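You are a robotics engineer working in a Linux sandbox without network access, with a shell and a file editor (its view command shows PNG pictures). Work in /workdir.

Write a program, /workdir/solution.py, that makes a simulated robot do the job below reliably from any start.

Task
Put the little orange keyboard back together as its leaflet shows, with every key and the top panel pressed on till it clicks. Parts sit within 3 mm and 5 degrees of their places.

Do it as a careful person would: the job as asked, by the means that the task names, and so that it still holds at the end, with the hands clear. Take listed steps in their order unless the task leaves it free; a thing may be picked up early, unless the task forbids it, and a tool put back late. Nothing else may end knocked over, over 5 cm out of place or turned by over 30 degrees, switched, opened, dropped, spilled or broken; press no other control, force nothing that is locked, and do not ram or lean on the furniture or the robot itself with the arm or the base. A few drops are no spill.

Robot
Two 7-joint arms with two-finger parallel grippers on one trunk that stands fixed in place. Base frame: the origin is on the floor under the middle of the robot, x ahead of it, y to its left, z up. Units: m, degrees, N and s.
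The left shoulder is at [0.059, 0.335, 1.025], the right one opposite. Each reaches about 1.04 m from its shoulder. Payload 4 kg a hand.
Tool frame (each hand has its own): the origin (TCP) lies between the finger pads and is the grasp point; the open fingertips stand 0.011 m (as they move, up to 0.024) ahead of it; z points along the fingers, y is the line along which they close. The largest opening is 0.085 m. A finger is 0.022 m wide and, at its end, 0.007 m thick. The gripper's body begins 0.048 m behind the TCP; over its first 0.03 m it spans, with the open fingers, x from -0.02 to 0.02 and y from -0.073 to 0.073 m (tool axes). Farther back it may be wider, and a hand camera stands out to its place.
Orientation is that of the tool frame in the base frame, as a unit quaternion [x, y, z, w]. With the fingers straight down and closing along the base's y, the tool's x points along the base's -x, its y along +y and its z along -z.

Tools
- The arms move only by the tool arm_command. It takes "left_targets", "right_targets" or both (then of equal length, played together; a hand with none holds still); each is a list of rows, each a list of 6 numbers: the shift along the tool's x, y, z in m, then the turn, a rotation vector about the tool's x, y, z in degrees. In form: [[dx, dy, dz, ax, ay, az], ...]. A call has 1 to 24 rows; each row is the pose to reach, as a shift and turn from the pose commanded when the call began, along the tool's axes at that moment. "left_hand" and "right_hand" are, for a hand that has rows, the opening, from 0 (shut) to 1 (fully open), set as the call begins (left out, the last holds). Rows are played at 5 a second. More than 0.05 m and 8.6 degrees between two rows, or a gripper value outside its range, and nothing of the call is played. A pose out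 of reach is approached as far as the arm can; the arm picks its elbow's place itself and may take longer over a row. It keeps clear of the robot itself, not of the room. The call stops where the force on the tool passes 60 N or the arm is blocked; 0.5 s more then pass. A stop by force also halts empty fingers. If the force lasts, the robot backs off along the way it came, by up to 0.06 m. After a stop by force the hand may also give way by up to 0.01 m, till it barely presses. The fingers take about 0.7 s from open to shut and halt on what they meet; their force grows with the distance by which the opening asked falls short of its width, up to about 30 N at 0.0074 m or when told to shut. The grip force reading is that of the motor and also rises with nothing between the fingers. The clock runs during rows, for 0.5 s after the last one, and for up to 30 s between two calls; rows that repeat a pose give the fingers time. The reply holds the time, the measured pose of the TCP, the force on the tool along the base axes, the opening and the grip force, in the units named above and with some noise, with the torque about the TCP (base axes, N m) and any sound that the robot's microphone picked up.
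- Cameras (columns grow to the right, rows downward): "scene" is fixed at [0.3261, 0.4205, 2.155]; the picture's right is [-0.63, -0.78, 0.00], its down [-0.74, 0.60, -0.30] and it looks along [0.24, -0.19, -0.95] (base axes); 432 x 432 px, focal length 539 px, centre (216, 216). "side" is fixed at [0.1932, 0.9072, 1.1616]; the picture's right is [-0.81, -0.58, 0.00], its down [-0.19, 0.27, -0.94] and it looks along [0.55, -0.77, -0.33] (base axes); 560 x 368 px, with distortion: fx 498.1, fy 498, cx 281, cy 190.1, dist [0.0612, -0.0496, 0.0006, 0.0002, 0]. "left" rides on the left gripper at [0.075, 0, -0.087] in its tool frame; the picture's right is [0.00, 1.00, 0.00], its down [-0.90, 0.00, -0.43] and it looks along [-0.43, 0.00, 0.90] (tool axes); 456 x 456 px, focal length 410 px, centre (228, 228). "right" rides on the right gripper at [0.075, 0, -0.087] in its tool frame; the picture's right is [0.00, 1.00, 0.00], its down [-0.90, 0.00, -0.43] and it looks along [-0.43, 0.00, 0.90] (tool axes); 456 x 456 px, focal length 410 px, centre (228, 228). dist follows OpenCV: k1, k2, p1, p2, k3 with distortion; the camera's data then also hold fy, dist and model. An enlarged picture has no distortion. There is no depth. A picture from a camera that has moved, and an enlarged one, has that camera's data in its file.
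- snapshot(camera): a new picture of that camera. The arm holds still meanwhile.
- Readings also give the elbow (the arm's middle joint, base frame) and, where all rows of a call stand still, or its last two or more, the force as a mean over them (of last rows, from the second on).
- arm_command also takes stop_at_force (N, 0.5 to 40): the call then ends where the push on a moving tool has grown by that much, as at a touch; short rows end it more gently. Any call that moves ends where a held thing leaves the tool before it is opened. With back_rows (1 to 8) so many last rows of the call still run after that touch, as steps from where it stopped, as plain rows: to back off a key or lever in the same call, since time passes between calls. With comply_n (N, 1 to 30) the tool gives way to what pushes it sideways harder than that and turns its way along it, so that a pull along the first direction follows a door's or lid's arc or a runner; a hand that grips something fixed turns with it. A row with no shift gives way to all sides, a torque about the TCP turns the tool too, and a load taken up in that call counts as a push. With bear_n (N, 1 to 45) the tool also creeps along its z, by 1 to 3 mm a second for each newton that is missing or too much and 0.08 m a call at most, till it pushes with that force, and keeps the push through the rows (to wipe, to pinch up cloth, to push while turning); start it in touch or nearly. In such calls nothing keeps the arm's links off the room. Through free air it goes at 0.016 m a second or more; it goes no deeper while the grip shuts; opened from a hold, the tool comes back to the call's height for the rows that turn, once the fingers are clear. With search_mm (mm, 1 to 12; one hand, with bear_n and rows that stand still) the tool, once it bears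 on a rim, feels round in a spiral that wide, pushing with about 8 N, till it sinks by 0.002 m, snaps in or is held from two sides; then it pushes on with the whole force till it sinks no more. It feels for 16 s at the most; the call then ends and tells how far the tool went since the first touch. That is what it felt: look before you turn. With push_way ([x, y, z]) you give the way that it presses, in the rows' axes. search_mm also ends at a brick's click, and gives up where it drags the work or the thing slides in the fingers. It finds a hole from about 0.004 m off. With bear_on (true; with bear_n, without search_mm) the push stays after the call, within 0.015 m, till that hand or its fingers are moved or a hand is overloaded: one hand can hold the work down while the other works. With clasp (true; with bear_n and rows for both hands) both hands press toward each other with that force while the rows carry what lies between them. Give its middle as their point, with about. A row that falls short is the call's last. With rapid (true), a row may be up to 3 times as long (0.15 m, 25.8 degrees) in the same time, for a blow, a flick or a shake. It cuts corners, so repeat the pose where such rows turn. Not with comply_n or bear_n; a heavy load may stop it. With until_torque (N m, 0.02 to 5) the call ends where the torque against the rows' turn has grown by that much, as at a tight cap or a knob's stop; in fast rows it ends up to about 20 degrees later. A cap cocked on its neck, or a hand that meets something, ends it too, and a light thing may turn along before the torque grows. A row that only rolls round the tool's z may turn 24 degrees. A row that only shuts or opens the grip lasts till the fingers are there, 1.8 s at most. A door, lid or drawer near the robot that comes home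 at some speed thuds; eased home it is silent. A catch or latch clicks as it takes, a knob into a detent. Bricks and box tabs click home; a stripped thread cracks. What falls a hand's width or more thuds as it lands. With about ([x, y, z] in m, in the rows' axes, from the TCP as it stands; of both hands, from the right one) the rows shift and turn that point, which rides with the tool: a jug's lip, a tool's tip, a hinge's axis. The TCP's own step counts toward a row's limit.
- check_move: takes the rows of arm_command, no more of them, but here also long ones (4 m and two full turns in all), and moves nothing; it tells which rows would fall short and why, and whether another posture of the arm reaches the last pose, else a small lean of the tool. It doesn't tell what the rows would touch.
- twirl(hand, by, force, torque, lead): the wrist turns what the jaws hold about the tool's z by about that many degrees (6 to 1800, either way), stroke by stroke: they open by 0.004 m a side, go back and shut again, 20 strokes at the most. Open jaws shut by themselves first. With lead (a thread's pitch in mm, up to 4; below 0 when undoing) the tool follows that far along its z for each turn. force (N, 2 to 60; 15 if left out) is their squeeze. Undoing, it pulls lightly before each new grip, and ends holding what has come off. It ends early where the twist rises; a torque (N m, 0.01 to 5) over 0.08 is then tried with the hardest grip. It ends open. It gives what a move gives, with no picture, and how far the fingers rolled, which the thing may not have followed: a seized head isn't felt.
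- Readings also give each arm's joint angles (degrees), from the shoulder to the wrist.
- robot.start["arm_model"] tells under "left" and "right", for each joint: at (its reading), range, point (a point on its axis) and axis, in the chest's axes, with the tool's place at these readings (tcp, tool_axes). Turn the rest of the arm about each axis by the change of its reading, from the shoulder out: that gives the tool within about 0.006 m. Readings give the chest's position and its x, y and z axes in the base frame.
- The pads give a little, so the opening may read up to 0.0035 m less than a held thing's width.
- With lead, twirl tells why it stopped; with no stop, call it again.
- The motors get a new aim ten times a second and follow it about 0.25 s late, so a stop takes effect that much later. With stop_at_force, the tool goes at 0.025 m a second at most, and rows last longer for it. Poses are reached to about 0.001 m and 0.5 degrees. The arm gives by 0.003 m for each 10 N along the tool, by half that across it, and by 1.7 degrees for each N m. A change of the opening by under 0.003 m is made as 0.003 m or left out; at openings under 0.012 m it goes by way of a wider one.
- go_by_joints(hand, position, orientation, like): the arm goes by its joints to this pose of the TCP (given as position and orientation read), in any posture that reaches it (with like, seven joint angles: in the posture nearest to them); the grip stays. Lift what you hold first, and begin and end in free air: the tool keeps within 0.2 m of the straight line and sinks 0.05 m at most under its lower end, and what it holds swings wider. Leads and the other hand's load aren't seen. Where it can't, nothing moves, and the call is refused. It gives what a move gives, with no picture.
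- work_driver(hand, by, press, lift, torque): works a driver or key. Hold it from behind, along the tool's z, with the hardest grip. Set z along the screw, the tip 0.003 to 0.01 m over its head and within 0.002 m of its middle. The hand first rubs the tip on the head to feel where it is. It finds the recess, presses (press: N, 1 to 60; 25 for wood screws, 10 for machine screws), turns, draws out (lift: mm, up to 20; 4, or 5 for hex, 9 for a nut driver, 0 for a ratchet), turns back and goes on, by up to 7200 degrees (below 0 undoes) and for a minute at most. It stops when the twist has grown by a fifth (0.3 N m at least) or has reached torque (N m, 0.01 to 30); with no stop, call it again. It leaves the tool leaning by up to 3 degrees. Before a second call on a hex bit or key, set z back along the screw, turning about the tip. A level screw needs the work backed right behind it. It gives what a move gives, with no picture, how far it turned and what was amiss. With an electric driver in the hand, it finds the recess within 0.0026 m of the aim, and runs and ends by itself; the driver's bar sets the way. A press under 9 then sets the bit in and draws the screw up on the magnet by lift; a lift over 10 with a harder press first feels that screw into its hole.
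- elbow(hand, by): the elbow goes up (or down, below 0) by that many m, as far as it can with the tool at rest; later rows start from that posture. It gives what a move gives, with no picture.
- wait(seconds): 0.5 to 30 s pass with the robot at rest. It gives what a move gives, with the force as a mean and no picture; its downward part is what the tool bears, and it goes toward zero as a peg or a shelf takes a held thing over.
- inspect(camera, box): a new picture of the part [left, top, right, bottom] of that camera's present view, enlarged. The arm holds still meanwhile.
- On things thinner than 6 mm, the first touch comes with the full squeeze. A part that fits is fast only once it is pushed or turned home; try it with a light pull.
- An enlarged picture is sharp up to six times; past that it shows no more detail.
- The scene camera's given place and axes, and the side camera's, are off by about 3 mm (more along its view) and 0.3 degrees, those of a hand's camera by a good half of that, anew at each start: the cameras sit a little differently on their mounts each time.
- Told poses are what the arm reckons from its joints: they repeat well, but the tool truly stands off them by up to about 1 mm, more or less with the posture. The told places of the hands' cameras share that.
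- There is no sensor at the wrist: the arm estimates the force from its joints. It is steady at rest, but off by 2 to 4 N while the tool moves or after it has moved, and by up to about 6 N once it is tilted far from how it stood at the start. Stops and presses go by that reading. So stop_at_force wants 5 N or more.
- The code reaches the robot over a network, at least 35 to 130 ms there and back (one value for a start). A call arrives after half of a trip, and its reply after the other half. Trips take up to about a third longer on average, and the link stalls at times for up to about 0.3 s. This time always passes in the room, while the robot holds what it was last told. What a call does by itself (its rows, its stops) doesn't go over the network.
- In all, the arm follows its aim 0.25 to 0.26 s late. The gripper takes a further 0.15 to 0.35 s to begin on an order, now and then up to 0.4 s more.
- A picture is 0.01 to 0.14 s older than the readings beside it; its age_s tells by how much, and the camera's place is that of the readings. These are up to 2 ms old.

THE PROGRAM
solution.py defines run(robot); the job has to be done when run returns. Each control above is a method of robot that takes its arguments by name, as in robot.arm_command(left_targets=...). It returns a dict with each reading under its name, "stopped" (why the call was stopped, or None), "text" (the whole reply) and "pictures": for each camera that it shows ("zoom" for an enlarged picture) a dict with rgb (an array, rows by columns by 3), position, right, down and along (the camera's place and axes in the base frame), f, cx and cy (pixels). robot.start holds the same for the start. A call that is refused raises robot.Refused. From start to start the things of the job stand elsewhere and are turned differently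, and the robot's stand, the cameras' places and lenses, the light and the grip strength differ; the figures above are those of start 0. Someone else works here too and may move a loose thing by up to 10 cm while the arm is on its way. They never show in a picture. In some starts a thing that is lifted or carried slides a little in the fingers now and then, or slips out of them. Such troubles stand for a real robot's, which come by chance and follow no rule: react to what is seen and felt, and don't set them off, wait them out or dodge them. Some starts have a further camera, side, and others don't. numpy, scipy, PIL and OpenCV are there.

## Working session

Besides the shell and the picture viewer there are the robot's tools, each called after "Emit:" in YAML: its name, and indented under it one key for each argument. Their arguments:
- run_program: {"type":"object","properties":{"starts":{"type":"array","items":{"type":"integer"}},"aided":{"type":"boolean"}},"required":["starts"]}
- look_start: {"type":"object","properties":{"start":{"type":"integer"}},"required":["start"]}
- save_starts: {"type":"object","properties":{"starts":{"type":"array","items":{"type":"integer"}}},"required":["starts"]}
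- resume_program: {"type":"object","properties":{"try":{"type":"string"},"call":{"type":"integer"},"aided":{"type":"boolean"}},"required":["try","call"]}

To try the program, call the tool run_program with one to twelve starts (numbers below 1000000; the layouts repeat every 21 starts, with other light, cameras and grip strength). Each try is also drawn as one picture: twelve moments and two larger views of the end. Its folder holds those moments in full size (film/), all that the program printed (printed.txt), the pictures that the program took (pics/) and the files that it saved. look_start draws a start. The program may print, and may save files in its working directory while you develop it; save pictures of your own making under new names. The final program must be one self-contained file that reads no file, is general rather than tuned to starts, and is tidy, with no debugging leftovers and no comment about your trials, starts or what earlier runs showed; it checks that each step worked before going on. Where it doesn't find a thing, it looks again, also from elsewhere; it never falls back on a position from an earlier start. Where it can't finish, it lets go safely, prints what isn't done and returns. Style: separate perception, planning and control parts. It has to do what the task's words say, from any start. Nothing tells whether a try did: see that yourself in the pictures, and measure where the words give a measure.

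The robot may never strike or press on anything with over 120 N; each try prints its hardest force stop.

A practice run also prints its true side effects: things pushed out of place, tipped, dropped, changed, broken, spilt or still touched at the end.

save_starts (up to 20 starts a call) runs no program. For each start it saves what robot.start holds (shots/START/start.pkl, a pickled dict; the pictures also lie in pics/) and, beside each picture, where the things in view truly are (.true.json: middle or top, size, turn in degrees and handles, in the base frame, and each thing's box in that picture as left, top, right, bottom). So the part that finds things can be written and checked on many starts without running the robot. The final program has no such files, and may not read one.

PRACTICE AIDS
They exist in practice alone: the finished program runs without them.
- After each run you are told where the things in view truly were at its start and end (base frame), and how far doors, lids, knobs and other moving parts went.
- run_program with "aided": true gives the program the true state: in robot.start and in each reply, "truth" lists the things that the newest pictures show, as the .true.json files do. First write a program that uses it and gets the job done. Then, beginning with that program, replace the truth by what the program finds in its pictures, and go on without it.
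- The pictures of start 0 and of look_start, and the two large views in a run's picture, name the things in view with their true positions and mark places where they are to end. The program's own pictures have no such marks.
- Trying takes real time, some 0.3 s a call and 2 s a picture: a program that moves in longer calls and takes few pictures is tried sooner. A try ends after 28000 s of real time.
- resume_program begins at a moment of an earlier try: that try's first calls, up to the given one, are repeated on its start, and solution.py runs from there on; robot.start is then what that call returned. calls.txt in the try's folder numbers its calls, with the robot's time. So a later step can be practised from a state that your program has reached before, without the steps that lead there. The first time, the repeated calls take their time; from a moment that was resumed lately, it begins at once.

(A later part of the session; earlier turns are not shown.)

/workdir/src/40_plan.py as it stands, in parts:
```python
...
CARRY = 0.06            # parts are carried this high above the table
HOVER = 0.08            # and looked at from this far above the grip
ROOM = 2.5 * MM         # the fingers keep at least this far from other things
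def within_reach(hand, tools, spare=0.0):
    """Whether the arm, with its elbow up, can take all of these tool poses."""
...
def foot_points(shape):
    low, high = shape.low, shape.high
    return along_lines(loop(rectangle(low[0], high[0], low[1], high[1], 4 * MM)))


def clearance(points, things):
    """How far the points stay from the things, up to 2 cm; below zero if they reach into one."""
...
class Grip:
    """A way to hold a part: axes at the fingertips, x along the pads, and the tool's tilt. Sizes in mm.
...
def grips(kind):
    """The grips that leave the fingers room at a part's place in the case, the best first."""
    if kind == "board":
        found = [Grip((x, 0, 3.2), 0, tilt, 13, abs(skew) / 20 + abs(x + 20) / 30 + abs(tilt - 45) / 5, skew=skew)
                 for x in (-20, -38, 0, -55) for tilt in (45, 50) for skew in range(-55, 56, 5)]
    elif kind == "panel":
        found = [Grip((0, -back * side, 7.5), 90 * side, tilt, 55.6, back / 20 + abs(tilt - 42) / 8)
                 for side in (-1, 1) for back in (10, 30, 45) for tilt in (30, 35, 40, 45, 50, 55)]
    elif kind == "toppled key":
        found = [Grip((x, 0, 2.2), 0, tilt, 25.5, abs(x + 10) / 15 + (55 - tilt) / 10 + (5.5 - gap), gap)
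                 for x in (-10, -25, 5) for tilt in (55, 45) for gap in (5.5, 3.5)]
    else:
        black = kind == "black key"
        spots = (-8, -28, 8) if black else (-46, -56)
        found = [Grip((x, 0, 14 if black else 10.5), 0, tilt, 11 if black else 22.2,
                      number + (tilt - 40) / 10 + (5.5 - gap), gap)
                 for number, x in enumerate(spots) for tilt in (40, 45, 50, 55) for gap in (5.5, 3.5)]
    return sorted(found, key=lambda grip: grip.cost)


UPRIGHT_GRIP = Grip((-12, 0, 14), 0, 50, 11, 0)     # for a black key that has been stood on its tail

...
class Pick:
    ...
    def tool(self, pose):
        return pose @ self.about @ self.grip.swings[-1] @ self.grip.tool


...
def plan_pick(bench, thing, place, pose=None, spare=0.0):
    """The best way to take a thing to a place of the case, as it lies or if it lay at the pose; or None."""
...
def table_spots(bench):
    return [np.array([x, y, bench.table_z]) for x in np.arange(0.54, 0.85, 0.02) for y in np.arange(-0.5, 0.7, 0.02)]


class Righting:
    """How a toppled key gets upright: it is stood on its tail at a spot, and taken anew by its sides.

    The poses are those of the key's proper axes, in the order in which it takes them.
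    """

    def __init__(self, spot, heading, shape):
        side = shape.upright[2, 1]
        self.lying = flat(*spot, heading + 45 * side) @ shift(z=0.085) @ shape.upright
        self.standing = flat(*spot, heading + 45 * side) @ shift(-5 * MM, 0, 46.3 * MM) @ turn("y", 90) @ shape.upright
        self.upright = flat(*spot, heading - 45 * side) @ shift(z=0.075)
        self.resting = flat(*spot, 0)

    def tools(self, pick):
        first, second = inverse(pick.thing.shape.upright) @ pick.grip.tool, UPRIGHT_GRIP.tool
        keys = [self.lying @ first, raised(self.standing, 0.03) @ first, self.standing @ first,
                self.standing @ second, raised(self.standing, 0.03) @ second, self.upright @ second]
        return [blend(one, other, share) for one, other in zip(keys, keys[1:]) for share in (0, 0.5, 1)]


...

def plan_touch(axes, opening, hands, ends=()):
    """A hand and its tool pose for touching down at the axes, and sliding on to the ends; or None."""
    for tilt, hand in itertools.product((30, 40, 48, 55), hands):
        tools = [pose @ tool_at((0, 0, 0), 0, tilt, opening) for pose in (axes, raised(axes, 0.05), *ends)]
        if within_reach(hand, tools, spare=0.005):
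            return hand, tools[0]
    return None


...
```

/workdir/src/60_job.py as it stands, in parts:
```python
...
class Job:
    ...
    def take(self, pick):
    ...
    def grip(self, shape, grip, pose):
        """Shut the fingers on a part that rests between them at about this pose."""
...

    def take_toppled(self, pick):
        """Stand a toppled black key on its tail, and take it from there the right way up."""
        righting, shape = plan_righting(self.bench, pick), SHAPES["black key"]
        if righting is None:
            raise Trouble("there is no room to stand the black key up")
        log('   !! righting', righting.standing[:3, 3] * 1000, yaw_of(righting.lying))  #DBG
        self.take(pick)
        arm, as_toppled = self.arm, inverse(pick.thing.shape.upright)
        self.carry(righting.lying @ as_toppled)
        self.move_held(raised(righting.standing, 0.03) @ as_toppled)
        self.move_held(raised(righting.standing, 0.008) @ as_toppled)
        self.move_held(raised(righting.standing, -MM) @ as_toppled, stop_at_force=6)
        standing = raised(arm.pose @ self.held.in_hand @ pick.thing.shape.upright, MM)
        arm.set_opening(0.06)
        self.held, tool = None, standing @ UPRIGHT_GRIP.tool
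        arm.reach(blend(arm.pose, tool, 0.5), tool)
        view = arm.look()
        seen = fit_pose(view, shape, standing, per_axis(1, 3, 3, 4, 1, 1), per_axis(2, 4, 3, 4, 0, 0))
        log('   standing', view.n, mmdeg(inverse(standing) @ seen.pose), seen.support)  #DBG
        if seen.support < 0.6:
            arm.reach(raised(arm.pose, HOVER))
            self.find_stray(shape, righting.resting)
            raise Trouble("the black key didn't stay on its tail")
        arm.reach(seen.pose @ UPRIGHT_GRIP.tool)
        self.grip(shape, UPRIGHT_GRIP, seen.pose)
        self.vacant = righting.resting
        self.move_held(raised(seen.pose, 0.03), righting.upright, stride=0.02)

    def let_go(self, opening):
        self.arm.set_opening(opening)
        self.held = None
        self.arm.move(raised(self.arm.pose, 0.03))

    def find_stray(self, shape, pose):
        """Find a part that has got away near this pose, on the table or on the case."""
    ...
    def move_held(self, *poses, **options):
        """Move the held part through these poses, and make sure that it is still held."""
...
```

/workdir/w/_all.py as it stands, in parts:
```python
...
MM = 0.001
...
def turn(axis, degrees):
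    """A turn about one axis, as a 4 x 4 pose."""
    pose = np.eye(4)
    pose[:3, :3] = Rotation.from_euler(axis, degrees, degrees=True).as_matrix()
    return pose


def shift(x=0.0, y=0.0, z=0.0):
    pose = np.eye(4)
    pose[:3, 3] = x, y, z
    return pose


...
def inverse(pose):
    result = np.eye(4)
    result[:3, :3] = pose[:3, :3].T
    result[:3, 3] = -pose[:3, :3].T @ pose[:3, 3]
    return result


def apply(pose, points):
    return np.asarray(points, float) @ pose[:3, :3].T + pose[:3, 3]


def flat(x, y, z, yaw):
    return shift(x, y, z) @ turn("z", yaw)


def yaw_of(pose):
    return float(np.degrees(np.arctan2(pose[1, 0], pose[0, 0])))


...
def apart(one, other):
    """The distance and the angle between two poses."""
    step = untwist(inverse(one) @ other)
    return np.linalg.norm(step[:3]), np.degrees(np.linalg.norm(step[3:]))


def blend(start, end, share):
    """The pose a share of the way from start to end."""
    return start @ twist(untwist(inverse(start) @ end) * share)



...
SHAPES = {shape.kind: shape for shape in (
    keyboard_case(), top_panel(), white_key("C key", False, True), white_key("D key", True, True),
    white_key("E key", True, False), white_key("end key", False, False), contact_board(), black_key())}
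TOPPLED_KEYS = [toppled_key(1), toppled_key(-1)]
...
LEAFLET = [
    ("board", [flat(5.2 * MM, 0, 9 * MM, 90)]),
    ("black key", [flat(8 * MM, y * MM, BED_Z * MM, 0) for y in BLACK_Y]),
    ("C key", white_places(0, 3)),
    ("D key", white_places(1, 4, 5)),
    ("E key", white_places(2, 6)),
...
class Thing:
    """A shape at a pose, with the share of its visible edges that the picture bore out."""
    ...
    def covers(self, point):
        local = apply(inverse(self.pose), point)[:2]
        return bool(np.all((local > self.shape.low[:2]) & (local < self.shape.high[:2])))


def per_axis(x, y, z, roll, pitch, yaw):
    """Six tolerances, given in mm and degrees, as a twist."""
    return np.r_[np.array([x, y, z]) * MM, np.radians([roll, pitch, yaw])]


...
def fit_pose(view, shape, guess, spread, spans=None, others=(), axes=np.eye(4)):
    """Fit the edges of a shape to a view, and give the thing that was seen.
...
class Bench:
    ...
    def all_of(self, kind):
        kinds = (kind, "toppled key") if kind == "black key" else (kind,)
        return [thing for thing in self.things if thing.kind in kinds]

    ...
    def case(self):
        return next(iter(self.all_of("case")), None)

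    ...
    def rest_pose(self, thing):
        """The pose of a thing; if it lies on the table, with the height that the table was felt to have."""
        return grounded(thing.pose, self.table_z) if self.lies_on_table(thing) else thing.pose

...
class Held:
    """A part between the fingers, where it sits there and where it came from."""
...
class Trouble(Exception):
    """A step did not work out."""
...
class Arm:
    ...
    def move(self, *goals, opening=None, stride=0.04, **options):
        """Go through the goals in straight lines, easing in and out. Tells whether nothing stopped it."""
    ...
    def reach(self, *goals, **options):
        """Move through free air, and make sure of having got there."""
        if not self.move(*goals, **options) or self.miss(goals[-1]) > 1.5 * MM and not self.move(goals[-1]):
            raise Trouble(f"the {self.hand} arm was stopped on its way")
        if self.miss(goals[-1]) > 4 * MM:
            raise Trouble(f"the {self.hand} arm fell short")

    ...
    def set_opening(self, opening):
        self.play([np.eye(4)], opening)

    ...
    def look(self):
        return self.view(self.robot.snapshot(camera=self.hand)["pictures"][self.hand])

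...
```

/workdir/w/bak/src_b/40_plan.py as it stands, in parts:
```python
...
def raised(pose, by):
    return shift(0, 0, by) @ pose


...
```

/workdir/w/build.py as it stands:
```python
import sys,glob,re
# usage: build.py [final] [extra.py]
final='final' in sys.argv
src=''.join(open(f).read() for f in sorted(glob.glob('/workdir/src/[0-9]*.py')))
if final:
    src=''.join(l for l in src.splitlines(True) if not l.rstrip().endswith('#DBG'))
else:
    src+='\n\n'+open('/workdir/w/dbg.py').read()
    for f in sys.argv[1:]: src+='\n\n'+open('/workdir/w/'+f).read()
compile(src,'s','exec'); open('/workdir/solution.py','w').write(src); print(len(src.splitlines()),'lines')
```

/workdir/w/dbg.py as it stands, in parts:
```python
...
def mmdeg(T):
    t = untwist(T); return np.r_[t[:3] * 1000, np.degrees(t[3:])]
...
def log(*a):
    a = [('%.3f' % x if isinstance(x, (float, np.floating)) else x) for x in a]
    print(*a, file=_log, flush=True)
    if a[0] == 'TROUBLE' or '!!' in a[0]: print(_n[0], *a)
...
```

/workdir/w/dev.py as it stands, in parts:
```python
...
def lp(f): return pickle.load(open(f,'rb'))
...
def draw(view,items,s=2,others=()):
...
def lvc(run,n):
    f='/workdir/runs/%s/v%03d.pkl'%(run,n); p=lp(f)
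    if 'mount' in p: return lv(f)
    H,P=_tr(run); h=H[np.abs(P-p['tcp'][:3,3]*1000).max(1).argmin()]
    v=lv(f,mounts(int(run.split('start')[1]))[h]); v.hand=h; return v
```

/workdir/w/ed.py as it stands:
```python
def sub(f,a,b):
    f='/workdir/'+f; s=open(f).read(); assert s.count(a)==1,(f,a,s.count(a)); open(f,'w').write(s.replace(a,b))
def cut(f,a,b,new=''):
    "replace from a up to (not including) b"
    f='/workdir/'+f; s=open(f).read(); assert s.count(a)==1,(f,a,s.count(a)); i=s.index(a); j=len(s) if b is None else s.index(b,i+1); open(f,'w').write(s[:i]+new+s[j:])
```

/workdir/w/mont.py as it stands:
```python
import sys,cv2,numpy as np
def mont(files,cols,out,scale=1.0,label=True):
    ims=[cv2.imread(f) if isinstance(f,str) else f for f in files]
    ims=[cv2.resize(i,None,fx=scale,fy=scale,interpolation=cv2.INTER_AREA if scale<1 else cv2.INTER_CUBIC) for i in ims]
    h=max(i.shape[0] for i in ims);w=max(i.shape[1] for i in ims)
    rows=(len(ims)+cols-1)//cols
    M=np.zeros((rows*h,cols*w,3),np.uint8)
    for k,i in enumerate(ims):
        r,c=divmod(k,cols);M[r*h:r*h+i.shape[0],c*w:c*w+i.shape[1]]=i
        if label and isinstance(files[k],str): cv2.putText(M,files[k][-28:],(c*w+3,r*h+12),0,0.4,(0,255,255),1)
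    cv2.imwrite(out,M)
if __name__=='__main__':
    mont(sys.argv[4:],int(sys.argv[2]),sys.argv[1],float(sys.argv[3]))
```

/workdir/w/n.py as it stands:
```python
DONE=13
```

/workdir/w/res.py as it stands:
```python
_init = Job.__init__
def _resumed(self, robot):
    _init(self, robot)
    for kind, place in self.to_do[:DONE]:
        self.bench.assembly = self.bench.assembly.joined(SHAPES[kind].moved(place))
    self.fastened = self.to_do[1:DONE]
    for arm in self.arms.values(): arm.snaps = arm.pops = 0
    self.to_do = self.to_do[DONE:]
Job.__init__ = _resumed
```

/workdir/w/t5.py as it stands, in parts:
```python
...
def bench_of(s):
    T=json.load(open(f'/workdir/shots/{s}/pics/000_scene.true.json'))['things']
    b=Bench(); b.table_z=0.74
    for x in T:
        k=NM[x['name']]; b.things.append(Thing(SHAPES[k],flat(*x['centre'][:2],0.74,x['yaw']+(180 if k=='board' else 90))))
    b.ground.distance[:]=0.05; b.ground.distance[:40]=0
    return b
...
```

```bash
cd /workdir/w; cat > t17.py <<'E'
from t5 import *
g=grips('toppled key')[0]
for hand in ('left',):
  for side in (0,1):
    sh=TOPPLED_KEYS[side]; first=inverse(sh.upright)@g.tool
    for heading in (-90,-70,-45,-20,0,20,45,70,90):
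        rows=[]
        for x in (0.54,0.58,0.62,0.66):
            ok=[y for y in np.arange(-0.1,0.7,0.02) if within_reach(hand,[Righting((x,y,0.74),heading,sh).standing@t for t in (first,UPRIGHT_GRIP.tool)],0.015)]
            rows.append('%.2f..%.2f'%(min(ok),max(ok)) if ok else '-')
        print(hand,side,heading,rows)
st=lp('/workdir/shots/4/start.pkl'); print(st['arm_model']['left']['range'])
E
python3 t17.py
```

```text
left 0 -90 ['0.16..0.68', '0.24..0.68', '0.42..0.54', '-']
left 0 -70 ['0.20..0.66', '0.36..0.48', '-', '-']
left 0 -45 ['0.16..0.52', '-', '-', '-']
left 0 -20 ['0.14..0.48', '0.20..0.32', '-', '-']
left 0 0 ['0.22..0.52', '0.32..0.42', '-', '-']
left 0 20 ['0.32..0.56', '-', '-', '-']
left 0 45 ['-', '-', '-', '-']
left 0 70 ['0.08..0.34', '-', '-', '-']
left 0 90 ['-0.10..0.44', '0.00..0.36', '-', '-']
left 1 -90 ['0.22..0.68', '0.32..0.68', '-', '-']
left 1 -70 ['0.32..0.60', '-', '-', '-']
left 1 -45 ['-', '-', '-', '-']
left 1 -20 ['0.10..0.34', '-', '-', '-']
left 1 0 ['0.16..0.44', '0.24..0.36', '-', '-']
left 1 20 ['0.20..0.52', '0.36..0.46', '-', '-']
left 1 45 ['0.16..0.52', '-', '-', '-']
left 1 70 ['0.02..0.48', '0.18..0.32', '-', '-']
left 1 90 ['-0.10..0.52', '-0.04..0.42', '0.14..0.26', '-']
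[[-175.0, 175.0], [-126.0, 126.0], [-175.0, 175.0], [2.0, 145.0], [-175.0, 175.0], [-117.0, 117.0], [-175.0, 175.0]]
```

```bash
cd /workdir; python3 - <<'E'
import sys; sys.path.insert(0,'/workdir/w')
from ed import *
P='src/40_plan.py'
cut(P,'class Righting:','def plan_touch(','''def plan_standing(bench, pick):
    """A pose with room around it in which a toppled key can stand on its tail and be taken anew; or None."""
    upright, pose = pick.thing.shape.upright, bench.rest_pose(pick.thing)
    first, second = inverse(upright) @ pick.grip.tool, UPRIGHT_GRIP.tool
    start, end = raised(pick.tool(pose), TURNING), raised(bench.case.pose @ pick.place, TURNING - 0.04) @ second
    others = [thing for thing in bench.things if thing is not pick.thing]
    feet = np.vstack([apply(thing.pose, foot_points(thing.shape))[:, :2] for thing in others])

    def room(spot):
        gap = min(np.linalg.norm(feet - spot[:2], axis=1).min(), bench.ground.clearance(spot[None]) - 0.02)
        return 0 if any(thing.covers(spot) for thing in others) else min(gap, 0.05)

    for spot in sorted(table_spots(bench), key=lambda spot: 0.05 * np.linalg.norm(spot - pose[:3, 3]) - room(spot)):
        for middle in (0, -20, 20, -90, 90, -100, 100) if room(spot) > 0.022 else ():
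            heading = middle + 45 * upright[2, 1]
            standing = flat(*spot, heading) @ shift(z=46.3 * MM) @ turn("y", 90) @ upright
            above = raised(standing, TURNING - 0.06)
            tools = [start, above @ first, standing @ first, standing @ second, above @ second, end]
            if within_reach(pick.hand, tools[1:-1], spare=0.015) and within_reach(
                    pick.hand, [blend(*pair, share) for pair in zip(tools, tools[1:]) for share in (0.25, 0.5, 0.75)]):
                return standing
    return None


''')
sub(P,'''HOVER = 0.08 ''','''TURNING = 0.11          # or this high while they are turned end down
HOVER = 0.08 ''')
sub(P,"HOVER = 0.08            # and looked at from this far above the grip","HOVER = 0.08            # a part is looked at from this far above its grip")
sub(P,'Grip((-12, 0, 14), 0, 50, 11, 0)','Grip((-12, 0, 14), 0, 55, 11, 0)')
sub(P,'''(55 - tilt) / 10 + (5.5 - gap), gap)
                 for x in (-10, -25, 5) for tilt in (55, 45) for gap''','''(5.5 - gap), gap)
                 for x in (-10, -25, 5) for tilt in (58,) for gap''')
sub(P,'''Grip((x, 0, 2.2), 0, tilt, 25.5, abs(x + 10) / 15 + (5.5 - gap), gap)
                 for x in (-10, -25, 5) for tilt in (58,) for gap in (5.5, 3.5)]''','''Grip((x, 0, 2.2), 0, 58, 25.5, abs(x + 10) / 15 + (5.5 - gap), gap)
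                 for x in (-10, -25, 5) for gap in (5.5, 3.5)]''')
J='src/60_job.py'
cut(J,'    def take_toppled','    def let_go','''    def take_toppled(self, pick):
        """Stand a toppled black key on its tail, and take it from there the right way up."""
        standing, upright = plan_standing(self.bench, pick), pick.thing.shape.upright
        if standing is None:
            raise Trouble("there is no room to stand the black key up")
        log('   !! righting', standing[:3, 3] * 1000, standing[:3, 2])  #DBG
        self.take(pick)
        arm, shape = self.arm, SHAPES["black key"]
        self.move_held(raised(self.held.origin, TURNING), stride=0.02)
        if not self.move_held(*(raised(standing, by) @ inverse(upright) for by in (TURNING - 0.06, 0.015)), stride=0.03):
            raise Trouble(f"the {arm.hand} arm was stopped on its way")
        for height in (0.006, -MM):
            self.move_held(raised(standing, height) @ inverse(upright), stop_at_force=6)
        reached = arm.pose @ self.held.in_hand @ upright
        log('   stood', mmdeg(inverse(standing) @ reached), arm.force)  #DBG
        if apart(reached, standing)[0] > 4 * MM or apart(reached, standing)[1] > 3:
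            raise Trouble("the black key can't be stood on its tail")
        arm.set_opening(0.06)
        self.held, tool = None, standing @ UPRIGHT_GRIP.tool
        arm.reach(tool)
        view = arm.look()
        seen = fit_pose(view, shape, standing, per_axis(1, 3, 3, 4, 1, 1), per_axis(2, 4, 3, 4, 0, 0))
        log('   standing', view.n, mmdeg(inverse(standing) @ seen.pose), seen.support)  #DBG
        if seen.support < 0.6:
            arm.reach(raised(arm.pose, HOVER))
            self.find_stray(shape, standing)
            raise Trouble("the black key didn't stay on its tail")
        arm.reach(seen.pose @ UPRIGHT_GRIP.tool)
        self.grip(shape, UPRIGHT_GRIP, seen.pose)
        self.move_held(raised(seen.pose, TURNING - 0.06), stride=0.02)
        self.move_held(raised(self.bench.case.pose @ pick.place, TURNING - 0.04), stride=0.03)

''')
E
cd w; cat > t16.py <<'E'
from t5 import *
b=bench_of(4); b.may_be_toppled=True; b.ground.distance[:]=np.maximum(np.arange(200)*0.004+0.35-0.5,0)[:,None]
b.things=[t for t in b.things if t.kind!='board' and not (t.kind=='black key' and t.pose[0,3]>0.7 and t.pose[1,3]>0)]
for side in (0,1):
  for x,y,yaw in ((0.681,0.485,-24),(0.7,-0.42,30),(0.75,0.55,60),(0.6,0.55,-10),(0.75,-0.4,-50)):
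    t=Thing(TOPPLED_KEYS[side],flat(x,y,0.74,yaw)); b.things.append(t); t0=time.time()
    p=plan_pick(b,t,LEAFLET[1][1][0]); r=p and plan_standing(b,p)
    print(side,x,y,p and (p.hand,p.grip.axes[0,3],p.grip.cost,round(p.room*1000,1)),r is not None and (r[:3,3],round(yaw_of(r@inverse(t.shape.upright)@p.grip.tool)),round(yaw_of(r@UPRIGHT_GRIP.tool))),'%.1fs'%(time.time()-t0))
    b.things.pop()
E
python3 t16.py
```

```text
0 0.681 0.485 ('left', np.float64(0.005), 1.0, np.float64(2.1)) (array([0.65, 0.54, 0.79]), -55, -145) 0.3s
0 0.7 -0.42 ('right', np.float64(-0.01), 0.0, np.float64(14.3)) (array([ 0.63, -0.45,  0.79]), 145, 55) 0.3s
0 0.75 0.55 ('left', np.float64(-0.01), 0.0, np.float64(15.1)) (array([0.65, 0.54, 0.79]), -55, -145) 0.3s
0 0.6 0.55 ('left', np.float64(-0.01), 0.0, np.float64(14.6)) (array([0.61, 0.55, 0.79]), -45, -135) 0.2s
0 0.75 -0.4 ('right', np.float64(0.005), 1.0, np.float64(4.7)) (array([ 0.61, -0.42,  0.79]), -55, -145) 0.3s
1 0.681 0.485 ('left', np.float64(0.005), 1.0, np.float64(2.1)) (array([0.63, 0.55, 0.79]), -145, -55) 0.3s
1 0.7 -0.42 ('right', np.float64(-0.01), 0.0, np.float64(14.3)) (array([ 0.65, -0.44,  0.79]), 55, 145) 0.3s
1 0.75 0.55 ('left', np.float64(-0.01), 0.0, np.float64(15.1)) (array([0.61, 0.42, 0.79]), 55, 145) 0.4s
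1 0.6 0.55 ('left', np.float64(-0.01), 0.0, np.float64(14.6)) (array([0.59, 0.55, 0.79]), -135, -45) 0.2s
1 0.75 -0.4 ('right', np.float64(0.005), 1.0, np.float64(4.7)) (array([ 0.65, -0.44,  0.79]), 55, 145) 0.3s
```

```bash
cd /workdir; tail -22 runs/025_start4/calls.txt | head -12; cat > w/e5.py <<'E'
_choose = Job.choose
def _toppled_first(self, kind, place):
    things = self.bench.all_of("toppled key")
    if not things:
        pick = _choose(self, kind, place); self.take(pick); way = (1, 1, -1, 1, -1)[len(self.fastened)]
        o = self.held.origin; self.move_held(raised(o, 0.02)); p = shift(0, 0, 0.012) @ o @ turn('x', 32 * way)
        self.move_held(raised(p, 0.01), p); self.arm.set_opening(0.05); self.held = None; self.arm.move(raised(self.arm.pose, 0.06))
        self.find_stray(SHAPES['black key'], o); things = self.bench.all_of("toppled key")
    return plan_pick(self.bench, things[0], place) if things else _choose(self, kind, place)
Job.choose = _toppled_first
_assemble = Job.assemble
def _five(self):
    self.bench.may_be_toppled = True; self.to_do = self.to_do[:5]; _assemble(self)
Job.assemble = _five
E
echo DONE=1 > w/n.py; python3 w/build.py n.py res.py e5.py
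```

```text
55 112.2 s arm_command
56 114.0 s arm_command
57 114.0 s snapshot
58 115.4 s arm_command
59 115.5 s snapshot
60 117.2 s arm_command
61 118.0 s arm_command
62 120.1 s arm_command
63 120.2 s snapshot
64 131.8 s go_by_joints
65 133.2 s arm_command
66 133.2 s snapshot
1829 lines
```

Emit:
resume_program:
  try: "025_start4"
  call: 63

```text
start 4: the program ran to its end; ended at 496 s after 271 calls; force stops 0; side effects: none; picture: runs/026_start4/film.png
truly, at the start (base frame, m): keyboard case middle [0.688, 0.084, 0.764], turned -87.0 degrees; contact board middle [0.855, 0.33, 0.745], turned -85.0 degrees; black key middle [0.713, 0.477, 0.753], turned -94.0 degrees; black key middle [0.598, 0.476, 0.753], turned -92.0 degrees; black key middle [0.629, -0.285, 0.753], turned -97.0 degrees; black key middle [0.754, -0.307, 0.753], turned -96.0 degrees; black key middle [0.621, -0.363, 0.753], turned -106.0 degrees; white key middle [0.675, -0.116, 0.748], turned -83.0 degrees; white key middle [0.68, 0.237, 0.748], turned -99.0 degrees; white key middle [0.73, 0.369, 0.748], turned -91.0 degrees; white key middle [0.726, 0.424, 0.748], turned -85.0 degrees; white key middle [0.691, -0.064, 0.748], turned -93.0 degrees; white key middle [0.655, -0.234, 0.748], turned -89.0 degrees; white key middle [0.721, -0.172, 0.748], turned -95.0 degrees; white key middle [0.691, 0.315, 0.748], turned -78.0 degrees; top panel middle [0.852, -0.144, 0.749], turned -89.0 degrees
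truly, at the end (base frame, m): keyboard case middle [0.688, 0.085, 0.764], turned -87.0 degrees; contact board middle [0.693, 0.085, 0.753], turned -87.0 degrees; black key middle [0.692, 0.155, 0.773], turned -88.0 degrees; black key middle [0.693, 0.132, 0.773], turned -88.0 degrees; black key middle [0.696, 0.085, 0.773], turned -87.0 degrees; black key middle [0.698, 0.038, 0.773], turned -87.0 degrees; black key middle [0.697, 0.061, 0.773], turned -87.0 degrees; white key middle [0.675, -0.116, 0.748], turned -83.0 degrees; white key middle [0.68, 0.237, 0.748], turned -99.0 degrees; white key middle [0.73, 0.369, 0.748], turned -91.0 degrees; white key middle [0.726, 0.424, 0.748], turned -85.0 degrees; white key middle [0.691, -0.064, 0.748], turned -93.0 degrees; white key middle [0.655, -0.226, 0.748], turned -89.0 degrees; white key middle [0.721, -0.172, 0.748], turned -95.0 degrees; white key middle [0.691, 0.315, 0.748], turned -78.0 degrees; top panel middle [0.852, -0.144, 0.749], turned -89.0 degrees
5    !! righting [654.09 543.33 785.78] [-0.82 -0.57  0.  ]
20    !! righting [586.71 505.73 785.78] [ 0.71 -0.71  0.  ]
48       !! 403.500 the right upper arm leant on something, up to 35 N
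48       !! 404.800 the right upper arm leant on something, up to 21 N
48       !! 405.800 the right upper arm leant on something, up to 43 N
48       !! 407.200 the right upper arm leant on something, up to 16 N
48       !! 409.300 the right upper arm leant on something, up to 20 N
55    !! slid 55 black key [ 1.45 -0.04 -2.87  0.    0.   -0.  ] 0.972
57    !! slid 57 black key [-1.22  0.11  4.35  0.02 -0.   -0.  ] 0.973
57    !! caught black key 2 0.671 5.179
62 TROUBLE no black key can be taken
```

```bash
cd /workdir; grep -n "righting\|stood\|standing\|gripped\|stray\|^take\|leant" runs/026_start4/log.txt | cut -c1-140; awk '$1>385 && $1<425' runs/026_start4/trace.txt | cut -c1-150; awk '/take_toppled/' runs/026_start4/trace.txt | cut -c1-150 | head -30
```

```text
8:   !! righting [654.09 543.33 785.78] [-0.82 -0.57  0.  ]
9:take toppled key [679.13 484.09 739.48] -23.744 left cost 1.000 skew 0 [5.  0.  2.2] room 2.059
12:   gripped 8 [ 0.69 -0.46 -0.29 -0.03  0.02 -0.26] 0.772
13:   stood [-0.61 -0.9   0.09 -0.25  0.28 -0.06] [ 0.2 -0.6  3. ]
14:   standing 9 [-1.48 -0.67 -0.29 -2.65 -0.22  0.2 ] 0.771
15:   gripped 10 [ 0.79 -0.15  0.31 -0.06 -0.06 -1.22] 0.804
35:take black key [595.9  474.59 739.48] -2.023 left cost 0.000 skew 0 [-8.  0. 14.] room 20.000
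38:   gripped 19 [-0.3   0.2   0.09  0.18 -0.01 -0.09] 0.937
39:stray 20 black key [597.54 476.58 739.55] []
40:   !! righting [586.71 505.73 785.78] [ 0.71 -0.71  0.  ]
41:take toppled key [598.2  494.36 739.16] -6.348 left cost 0.000 skew 0 [-10.    0.    2.2] room 20.000
44:   gripped 23 [ 0.71  0.18 -0.3   0.01 -0.01  0.1 ] 0.864
45:   stood [-0.78  0.96  0.74 -0.03  0.36  0.23] [ 0.5 -0.8  3.1]
46:   standing 24 [-1.42  0.13  0.11  1.73 -0.47  0.16] 0.809
47:   gripped 25 [-0.11  0.05  0.11  0.06 -0.    0.94] 0.815
70:take black key [ 626.7  -283.68  739.48] -6.641 right cost 0.000 skew 0 [-8.  0. 14.] room 12.575
73:   gripped 35 [ 0.16  0.14 -0.2   0.01 -0.01 -0.14] 0.808
74:stray 36 black key [ 628.47 -285.14  739.58] []
75:take black key [ 629.7  -281.05  739.55] -9.273 right cost 0.000 skew 0 [-8.  0. 14.] room 15.783
78:   gripped 39 [ 0.53  0.06 -0.17  0.04 -0.   -1.06] 0.954
101:take black key [ 620.53 -362.73  740.16] -15.674 right cost 0.000 skew 0 [-8.  0. 14.] room 20.000
104:   gripped 48 [ 0.41  0.22  0.34  0.14 -0.   -0.57] 0.919
105:      !! 403.500 the right upper arm leant on something, up to 35 N
107:      !! 404.800 the right upper arm leant on something, up to 21 N
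108:      !! 405.800 the right upper arm leant on something, up to 43 N
110:      !! 407.200 the right upper arm leant on something, up to 16 N
111:      !! 409.300 the right upper arm leant on something, up to 20 N
112:stray 49 black key [ 620.07 -362.01  739.57] []
113:take black key [ 620.03 -358.43  739.68] -20.049 right cost 0.000 skew 0 [-8.  0. 14.] room 20.000
116:   gripped 52 [ 0.5   0.02  0.02 -0.11 -0.02 -0.11] 0.849
152:take black key [ 752.95 -308.07  739.66] -5.827 right cost 0.000 skew 0 [-8.  0. 14.] room 20.000
155:   gripped 65 [ 0.1   0.15  0.99  0.12 -0.01 -0.51] 0.853
156:stray 66 black key [ 753.23 -308.43  739.63] []
157:take black key [ 751.42 -304.66  739.67] -4.175 right cost 0.000 skew 0 [-8.  0. 14.] room 20.000
160:   gripped 69 [ 1.13 -0.1  -0.02 -0.08  0.02 -0.75] 0.944
 385.3 r [688  84 813] yaw 2 w 0.0 J [ 43  58   5  64  25  36 -56] E [ 32  -9 125] F [ 0 -2  4] nudge touch_down press
 386.0 r [688  84 813] yaw 2 w 0.0 J [ 43  58   5  65  25  36 -56] E [ 32  -9 125] F [-1 -2  7] nudge bear press
 386.8 r [688  84 812] yaw 2 w 0.0 J [ 43  58   6  65  25  35 -57] E [ 32  -9 125] F [ 0 -3 11] nudge bear press
 387.9 r [694  88 841] yaw 2 w 0.0 J [ 42  57   4  61  24  40 -54] E [ 33 -10 125] F [-1 -3 -1] nudge lift_off press
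 389.3 r [665  84 888] yaw 0 w 85.2 J [ 42  53   1  58  20  51 -51] E [ 31 -11 128] F [ 0 -1 -1] travel look_down inspect
 394.6 r [ 606 -359  890] yaw -15 w 85.2 J [  8  28   6 122 -51 -12  35] E [ 25 -31 140] F [-1 -1  0] travel take _toppled_first
 396.0 r [ 606 -358  859] yaw -15 w 22.1 J [  3  32  -1 123 -45 -20  28] E [ 28 -32 138] F [ 0 -1  1] travel take _toppled_first
 397.8 r [ 605 -359  809] yaw -15 w 22.1 J [ -3  40  -9 124 -38 -29  23] E [ 33 -35 135] F [-1 -4  1] take _toppled_first
 399.5 r [ 605 -358  779] yaw -15 w 22.1 J [ -4  45 -11 124 -34 -33  20] E [ 36 -36 132] F [ 0 -4  2] take _toppled_first persist
 400.8 r [ 605 -358  779] yaw -15 w 11.3 J [ -4  45 -11 124 -34 -33  20] E [ 36 -36 132] F [ 0 -4  2] set_opening grip take
 401.6 r [ 605 -358  799] yaw -15 w 11.3 J [ -3  42 -10 124 -36 -30  22] E [ 34 -35 134] F [-1 -3  0] move_held _toppled_first persist
 403.5 r [ 599 -375  794] yaw -36 w 11.3 J [-43  54 -36 128   2 -34   2] E [ 30 -56 128] F [-1 -3 -1] move_held _toppled_first persist
 404.8 r [ 600 -373  796] yaw -36 w 49.9 J [-43  54 -37 128   3 -33   2] E [ 30 -57 128] F [ 0 -1 -1] set_opening _toppled_first persist
 405.8 r [ 600 -369  806] yaw -36 w 49.9 J [-43  52 -37 128   2 -32   1] E [ 30 -56 129] F [ 1 -1  1] _toppled_first persist
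 407.2 r [ 599 -366  849] yaw -35 w 49.9 J [-45  45 -40 128   0 -25  -1] E [ 26 -54 133] F [ 0 -2  0] rise_to travel look_down
 409.3 r [ 590 -365  929] yaw 0 w 85.2 J [-13  23 -10 108   5  24   0] E [ 22 -37 141] F [ 0 -2  0] travel look_down find_stray
 410.1 r [ 589 -362  930] yaw 0 w 85.2 J [-12  23 -10 108   5  24   0] E [ 22 -37 141] F [ 0 -2  0] travel look_down find_stray
 414.3 r [ 606 -354  859] yaw -19 w 22.1 J [ 31  36  34 123   1 -10 -30] E [ 28 -21 136] F [ 0 -2  1] travel take
 416.0 r [ 606 -353  808] yaw -20 w 21.6 J [ 28  43  30 124   0 -18 -32] E [ 32 -20 133] F [ 0 -2  0] take persist
 417.7 r [ 606 -354  779] yaw -20 w 21.6 J [ 27  48  28 124  -1 -22 -33] E [ 34 -19 131] F [ 0 -3  3] take persist
 418.9 r [ 606 -354  779] yaw -20 w 11.3 J [ 27  48  28 124  -1 -22 -33] E [ 34 -19 131] F [ 0 -3  3] set_opening grip take
 420.6 r [ 606 -353  840] yaw -20 w 11.3 J [ 29  38  31 123   0 -13 -30] E [ 29 -21 135] F [ 2 -2 -2] move_held carry set_on_pegs
 424.3 r [682  57 840] yaw 2 w 11.3 J [ 60  56  35  80  -8  19 -37] E [ 24  -3 126] F [ 1 -2  1] move_held carry set_on_pegs
 193.0 l [671 488 890] yaw -24 w 85.2 J [-18  47  26 106  75 -64 -40] E [ 35  43 131] F [-2  2  4] travel take take_toppled
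 194.9 l [670 488 844] yaw -23 w 36.7 J [-19  53  26 106  71 -66 -35] E [ 38  44 128] F [0 1 3] travel take take_toppled
 196.9 l [672 488 793] yaw -24 w 36.7 J [-20  60  24 103  68 -68 -30] E [ 40  46 124] F [-1  1  4] take take_toppled
 198.6 l [672 488 764] yaw -24 w 36.7 J [-21  63  23 102  66 -68 -27] E [ 41  47 121] F [-2  1  3] take take_toppled persist
 202.7 l [672 488 874] yaw -24 w 25.9 J [-19  49  26 105  75 -65 -39] E [ 36  44 130] F [-3  1  1] move_held take_toppled persist
 207.2 l [655 521 811] yaw -55 w 25.9 J [  11   76   61   42  153  -88 -103] E [ 46  26 112] F [ 1 -1  1] move_held take_toppled persist
 208.1 l [655 520 802] yaw -54 w 25.9 J [  11   77   61   41  152  -88 -104] E [ 46  26 111] F [0 0 0] move_held take_toppled persist
 209.2 l [654 521 796] yaw -54 w 25.9 J [  12   77   61   42  152  -87 -103] E [ 46  26 111] F [ 0 -1  3] move_held take_toppled persist
 210.5 l [654 521 795] yaw -54 w 60.0 J [  12   77   61   43  152  -87 -103] E [ 46  26 111] F [ 1 -1  1] set_opening take_toppled persist
 214.1 l [624 522 812] yaw -145 w 60.0 J [  1  42  19 111 152   4   4] E [ 34  33 134] F [2 0 2] take_toppled persist
 214.9 l [624 523 812] yaw -142 w 60.0 J [  3  43  22 110 150   2   2] E [ 35  32 133] F [1 1 0] take_toppled persist
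 215.7 l [626 522 813] yaw -142 w 60.0 J [  4  43  22 110 149   2   2] E [ 35  32 133] F [ 1 -1 -1] take_toppled persist
 217.4 l [626 521 814] yaw -142 w 11.3 J [  4  43  22 110 149   2   2] E [ 35  32 133] F [ 0 -1 -1] set_opening grip take_toppled
 219.1 l [624 521 864] yaw -141 w 11.3 J [  8  37  28 109 149  -5   3] E [ 32  30 136] F [ 0  0 -1] move_held take_toppled persist
 224.5 l [664 156 868] yaw 3 w 11.3 J [  -5   57  -52  114  128   68 -128] E [ 41  37 126] F [-1  1  1] move_held take_toppled persist
 225.2 l [665 154 867] yaw 4 w 11.3 J [  -5   57  -52  114  128   68 -129] E [ 41  37 126] F [-1  1  2] move_held take_toppled persist
 271.2 l [574 496 843] yaw -5 w 37.2 J [-65  54 -38 130  26 -38  31] E [ 20  64 128] F [-2  0  3] travel take take_toppled
 272.9 l [575 497 793] yaw -5 w 37.2 J [-63  62 -34 129  27 -43  34] E [ 22  66 123] F [-2  0  1] take take_toppled
 274.7 l [574 496 764] yaw -5 w 37.2 J [-62  67 -32 128  28 -46  36] E [ 24  67 120] F [-2  0  4] take take_toppled persist
 278.4 l [574 497 874] yaw -5 w 25.9 J [-67  49 -41 130  26 -33  27] E [ 18  62 130] F [-1  0  1] move_held take_toppled persist
 283.7 l [583 482 854] yaw -134 w 25.9 J [-28  39 -34 111  84  41  69] E [ 29  46 136] F [0 0 0] move_held take_toppled persist
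 284.9 l [583 483 826] yaw -134 w 25.9 J [-27  42 -32 112  90  40  62] E [ 31  46 134] F [1 0 2] move_held take_toppled persist
 286.0 l [582 483 816] yaw -134 w 25.9 J [-26  43 -31 113  92  39  60] E [ 31  46 134] F [ 2 -1  1] move_held take_toppled persist
 286.8 l [584 483 811] yaw -135 w 25.9 J [-26  44 -30 113  93  40  60] E [ 32  46 133] F [ 0 -1  3] move_held take_toppled persist
 288.1 l [583 483 810] yaw -135 w 60.0 J [-26  44 -31 112  92  40  60] E [ 32  46 133] F [2 0 0] set_opening take_toppled persist
 291.7 l [613 480 812] yaw -45 w 60.0 J [ -9  69 -22  45  42  97  35] E [ 45  40 118] F [ 0 -3 -1] take_toppled persist
 292.5 l [612 479 813] yaw -46 w 60.0 J [ -9  68 -22  47  43  95  36] E [ 44  40 119] F [ 0 -3 -2] take_toppled persist
 294.1 l [611 479 813] yaw -46 w 11.3 J [ -9  68 -22  48  43  95  35] E [ 44  40 119] F [ 0 -3 -2] set_opening grip take_toppled
 295.7 l [613 478 863] yaw -47 w 11.3 J [ -9  65 -22  44  42 101  39] E [ 44  39 120] F [ 0  0 -2] move_held take_toppled persist
 300.1 l [668 132 867] yaw 2 w 11.3 J [ 65  55  54 115  16 -22 -64] E [ 21   2 126] F [-2  0  1] move_held take_toppled persist
```

View /workdir/runs/026_start4/film.png

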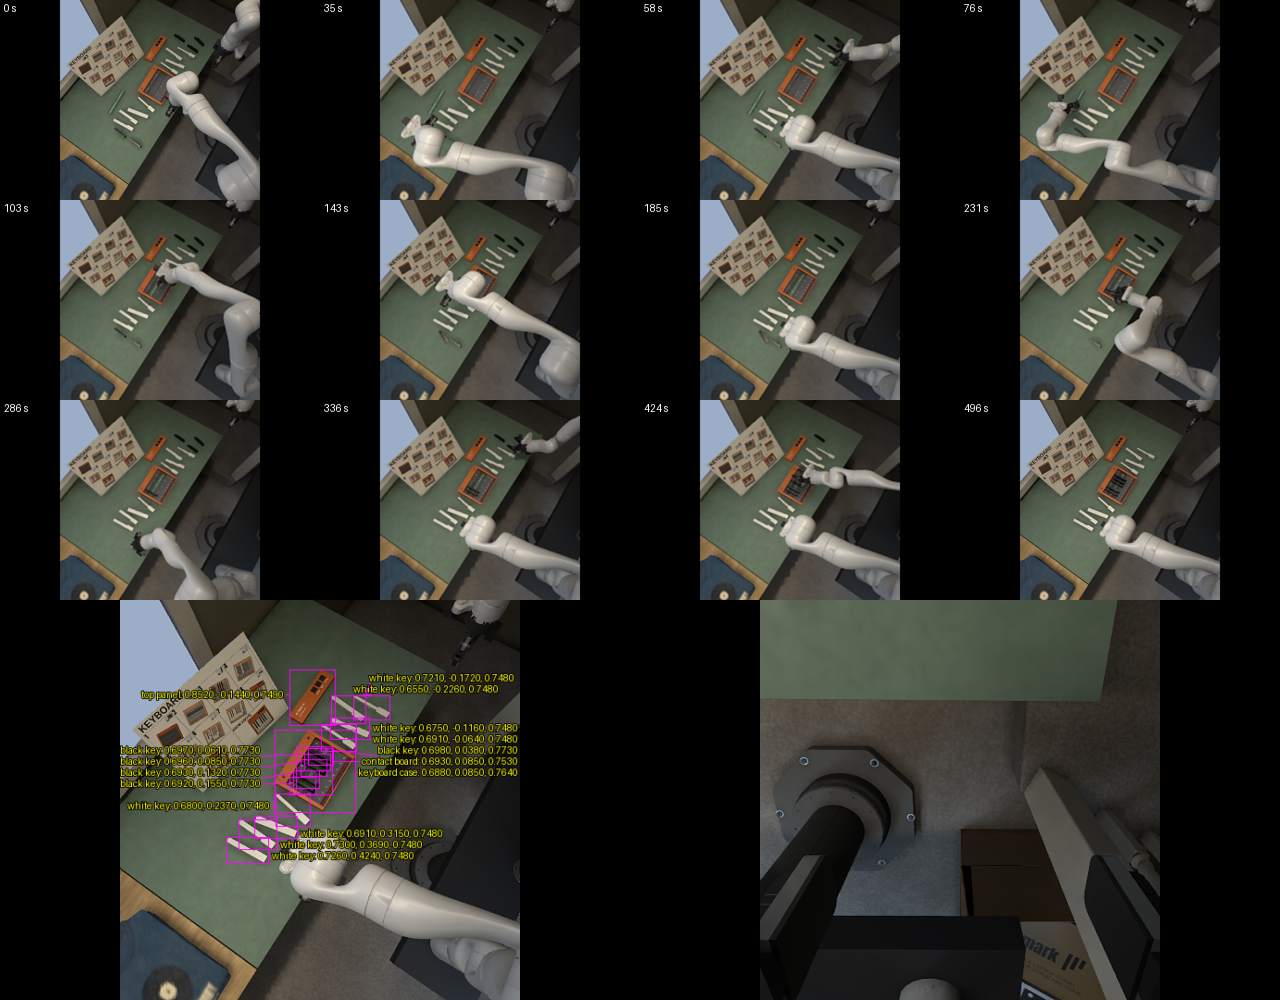

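```bash
cd /workdir; sed -n 116,151p runs/026_start4/log.txt | cut -c1-120; cd w; rm -f a.png; cat > t14.py <<'E'
from dev import *
ims=[]; g=Grip((-8,0,14),0,40,11,0); sh=SHAPES['black key']
v=lvc('026_start4',52); h=Held(v,sh,g,0.7396)
for n in (52,55,57):
    v=lvc('026_start4',n); im=draw(v,[(sh,v.tool@h.in_hand)],3); ims.append(im[330:1250,450:920])
cv2.imwrite('a.png',np.hstack(ims))
E
python3 t14.py
```

```text
   gripped 52 [ 0.5   0.02  0.02 -0.11 -0.02 -0.11] 0.849
   held 53 [ 0.    0.04  0.    0.   -0.   -0.2 ] 0.956
   case 53 [ 0.26 -0.38  0.05 -0.1  -0.06  0.06] 0.851
   rel [ 0.58 -0.7  41.24  0.22 -0.05 -0.42]
   held 54 [ 0.04  0.03  0.    0.   -0.   -0.09] 0.937
   case 54 [ 0.16  0.07 -0.    0.03  0.01  0.04] 0.842
   rel [ 0.15 -0.27 30.15  0.25 -0.06 -0.04]
   held 55 [ 1.45 -0.04 -2.87  0.    0.   -0.  ] 0.972
   !! slid 55 black key [ 1.45 -0.04 -2.87  0.    0.   -0.  ] 0.972
   case 55 [ 0.08 -0.1   0.28 -0.13  0.01  0.06] 0.821
   rel [ 1.49 -0.18  9.31 -0.37  0.06 -0.01]
   held 56 [ 0.01  0.   -0.    0.    0.    0.  ] 0.934
   case 56 [-0.14  0.17  0.15  0.07  0.09 -0.05] 0.830
   rel [ 0.17  0.42 13.53  0.32 -0.15 -0.05]
   held 57 [-1.22  0.11  4.35  0.02 -0.   -0.  ] 0.973
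   !! slid 57 black key [-1.22  0.11  4.35  0.02 -0.   -0.  ] 0.973
   case 57 [-0.08 -0.14 -0.24 -0.07 -0.01  0.01] 0.854
   rel [-0.95  0.33  9.98  0.16  0.22 -0.04]
   !! caught black key 2 0.671 5.179
   held 58 [-0.11  0.02 -0.    0.01  0.   -0.01] 0.949
   case 58 [ 0.18  0.09  0.14 -0.01 -0.07 -0.07] 0.843
   rel [-1.16 -0.06 11.92 -0.3  -0.06 -0.02]
   held 59 [ 0.08 -0.04  0.    0.   -0.   -0.06] 0.975
   case 59 [ 0.03 -0.29 -0.02  0.06 -0.12 -0.  ] 0.862
   rel [ 0.42 -0.24  5.41  0.15  0.26 -0.14]
   case 60 [-0.45  1.53 -0.56  0.12  0.23 -0.04] 0.903
   at place 60 [-0.48  0.14  2.37 -0.01  1.35 -0.23] 0.977
      ! 438.900 None stopped in row 1 (right hand): the force on the tool changed by as muc []
   touch True [0.41 0.74 1.49]
     press 14 [ 0.4 -0.8  7.2] [690.56  60.95 786.68]
      ! 441.100 snap None []
     press 24 [-0.2 -0.5 11.4] [690.92  61.36 785.8 ]
   pressed 0 1 [0.51 0.84 0.39]
   case 61 [ 0.29 -0.16  0.35  0.01 -0.05  0.  ] 0.899
   at place 61 [-0.23  0.23  0.65  0.07  0.3  -0.09] 0.995
TROUBLE no black key can be taken
   gripped 052 [ 0.5   0.02  0.1  -0.1  -0.02 -0.13] 0.862
```

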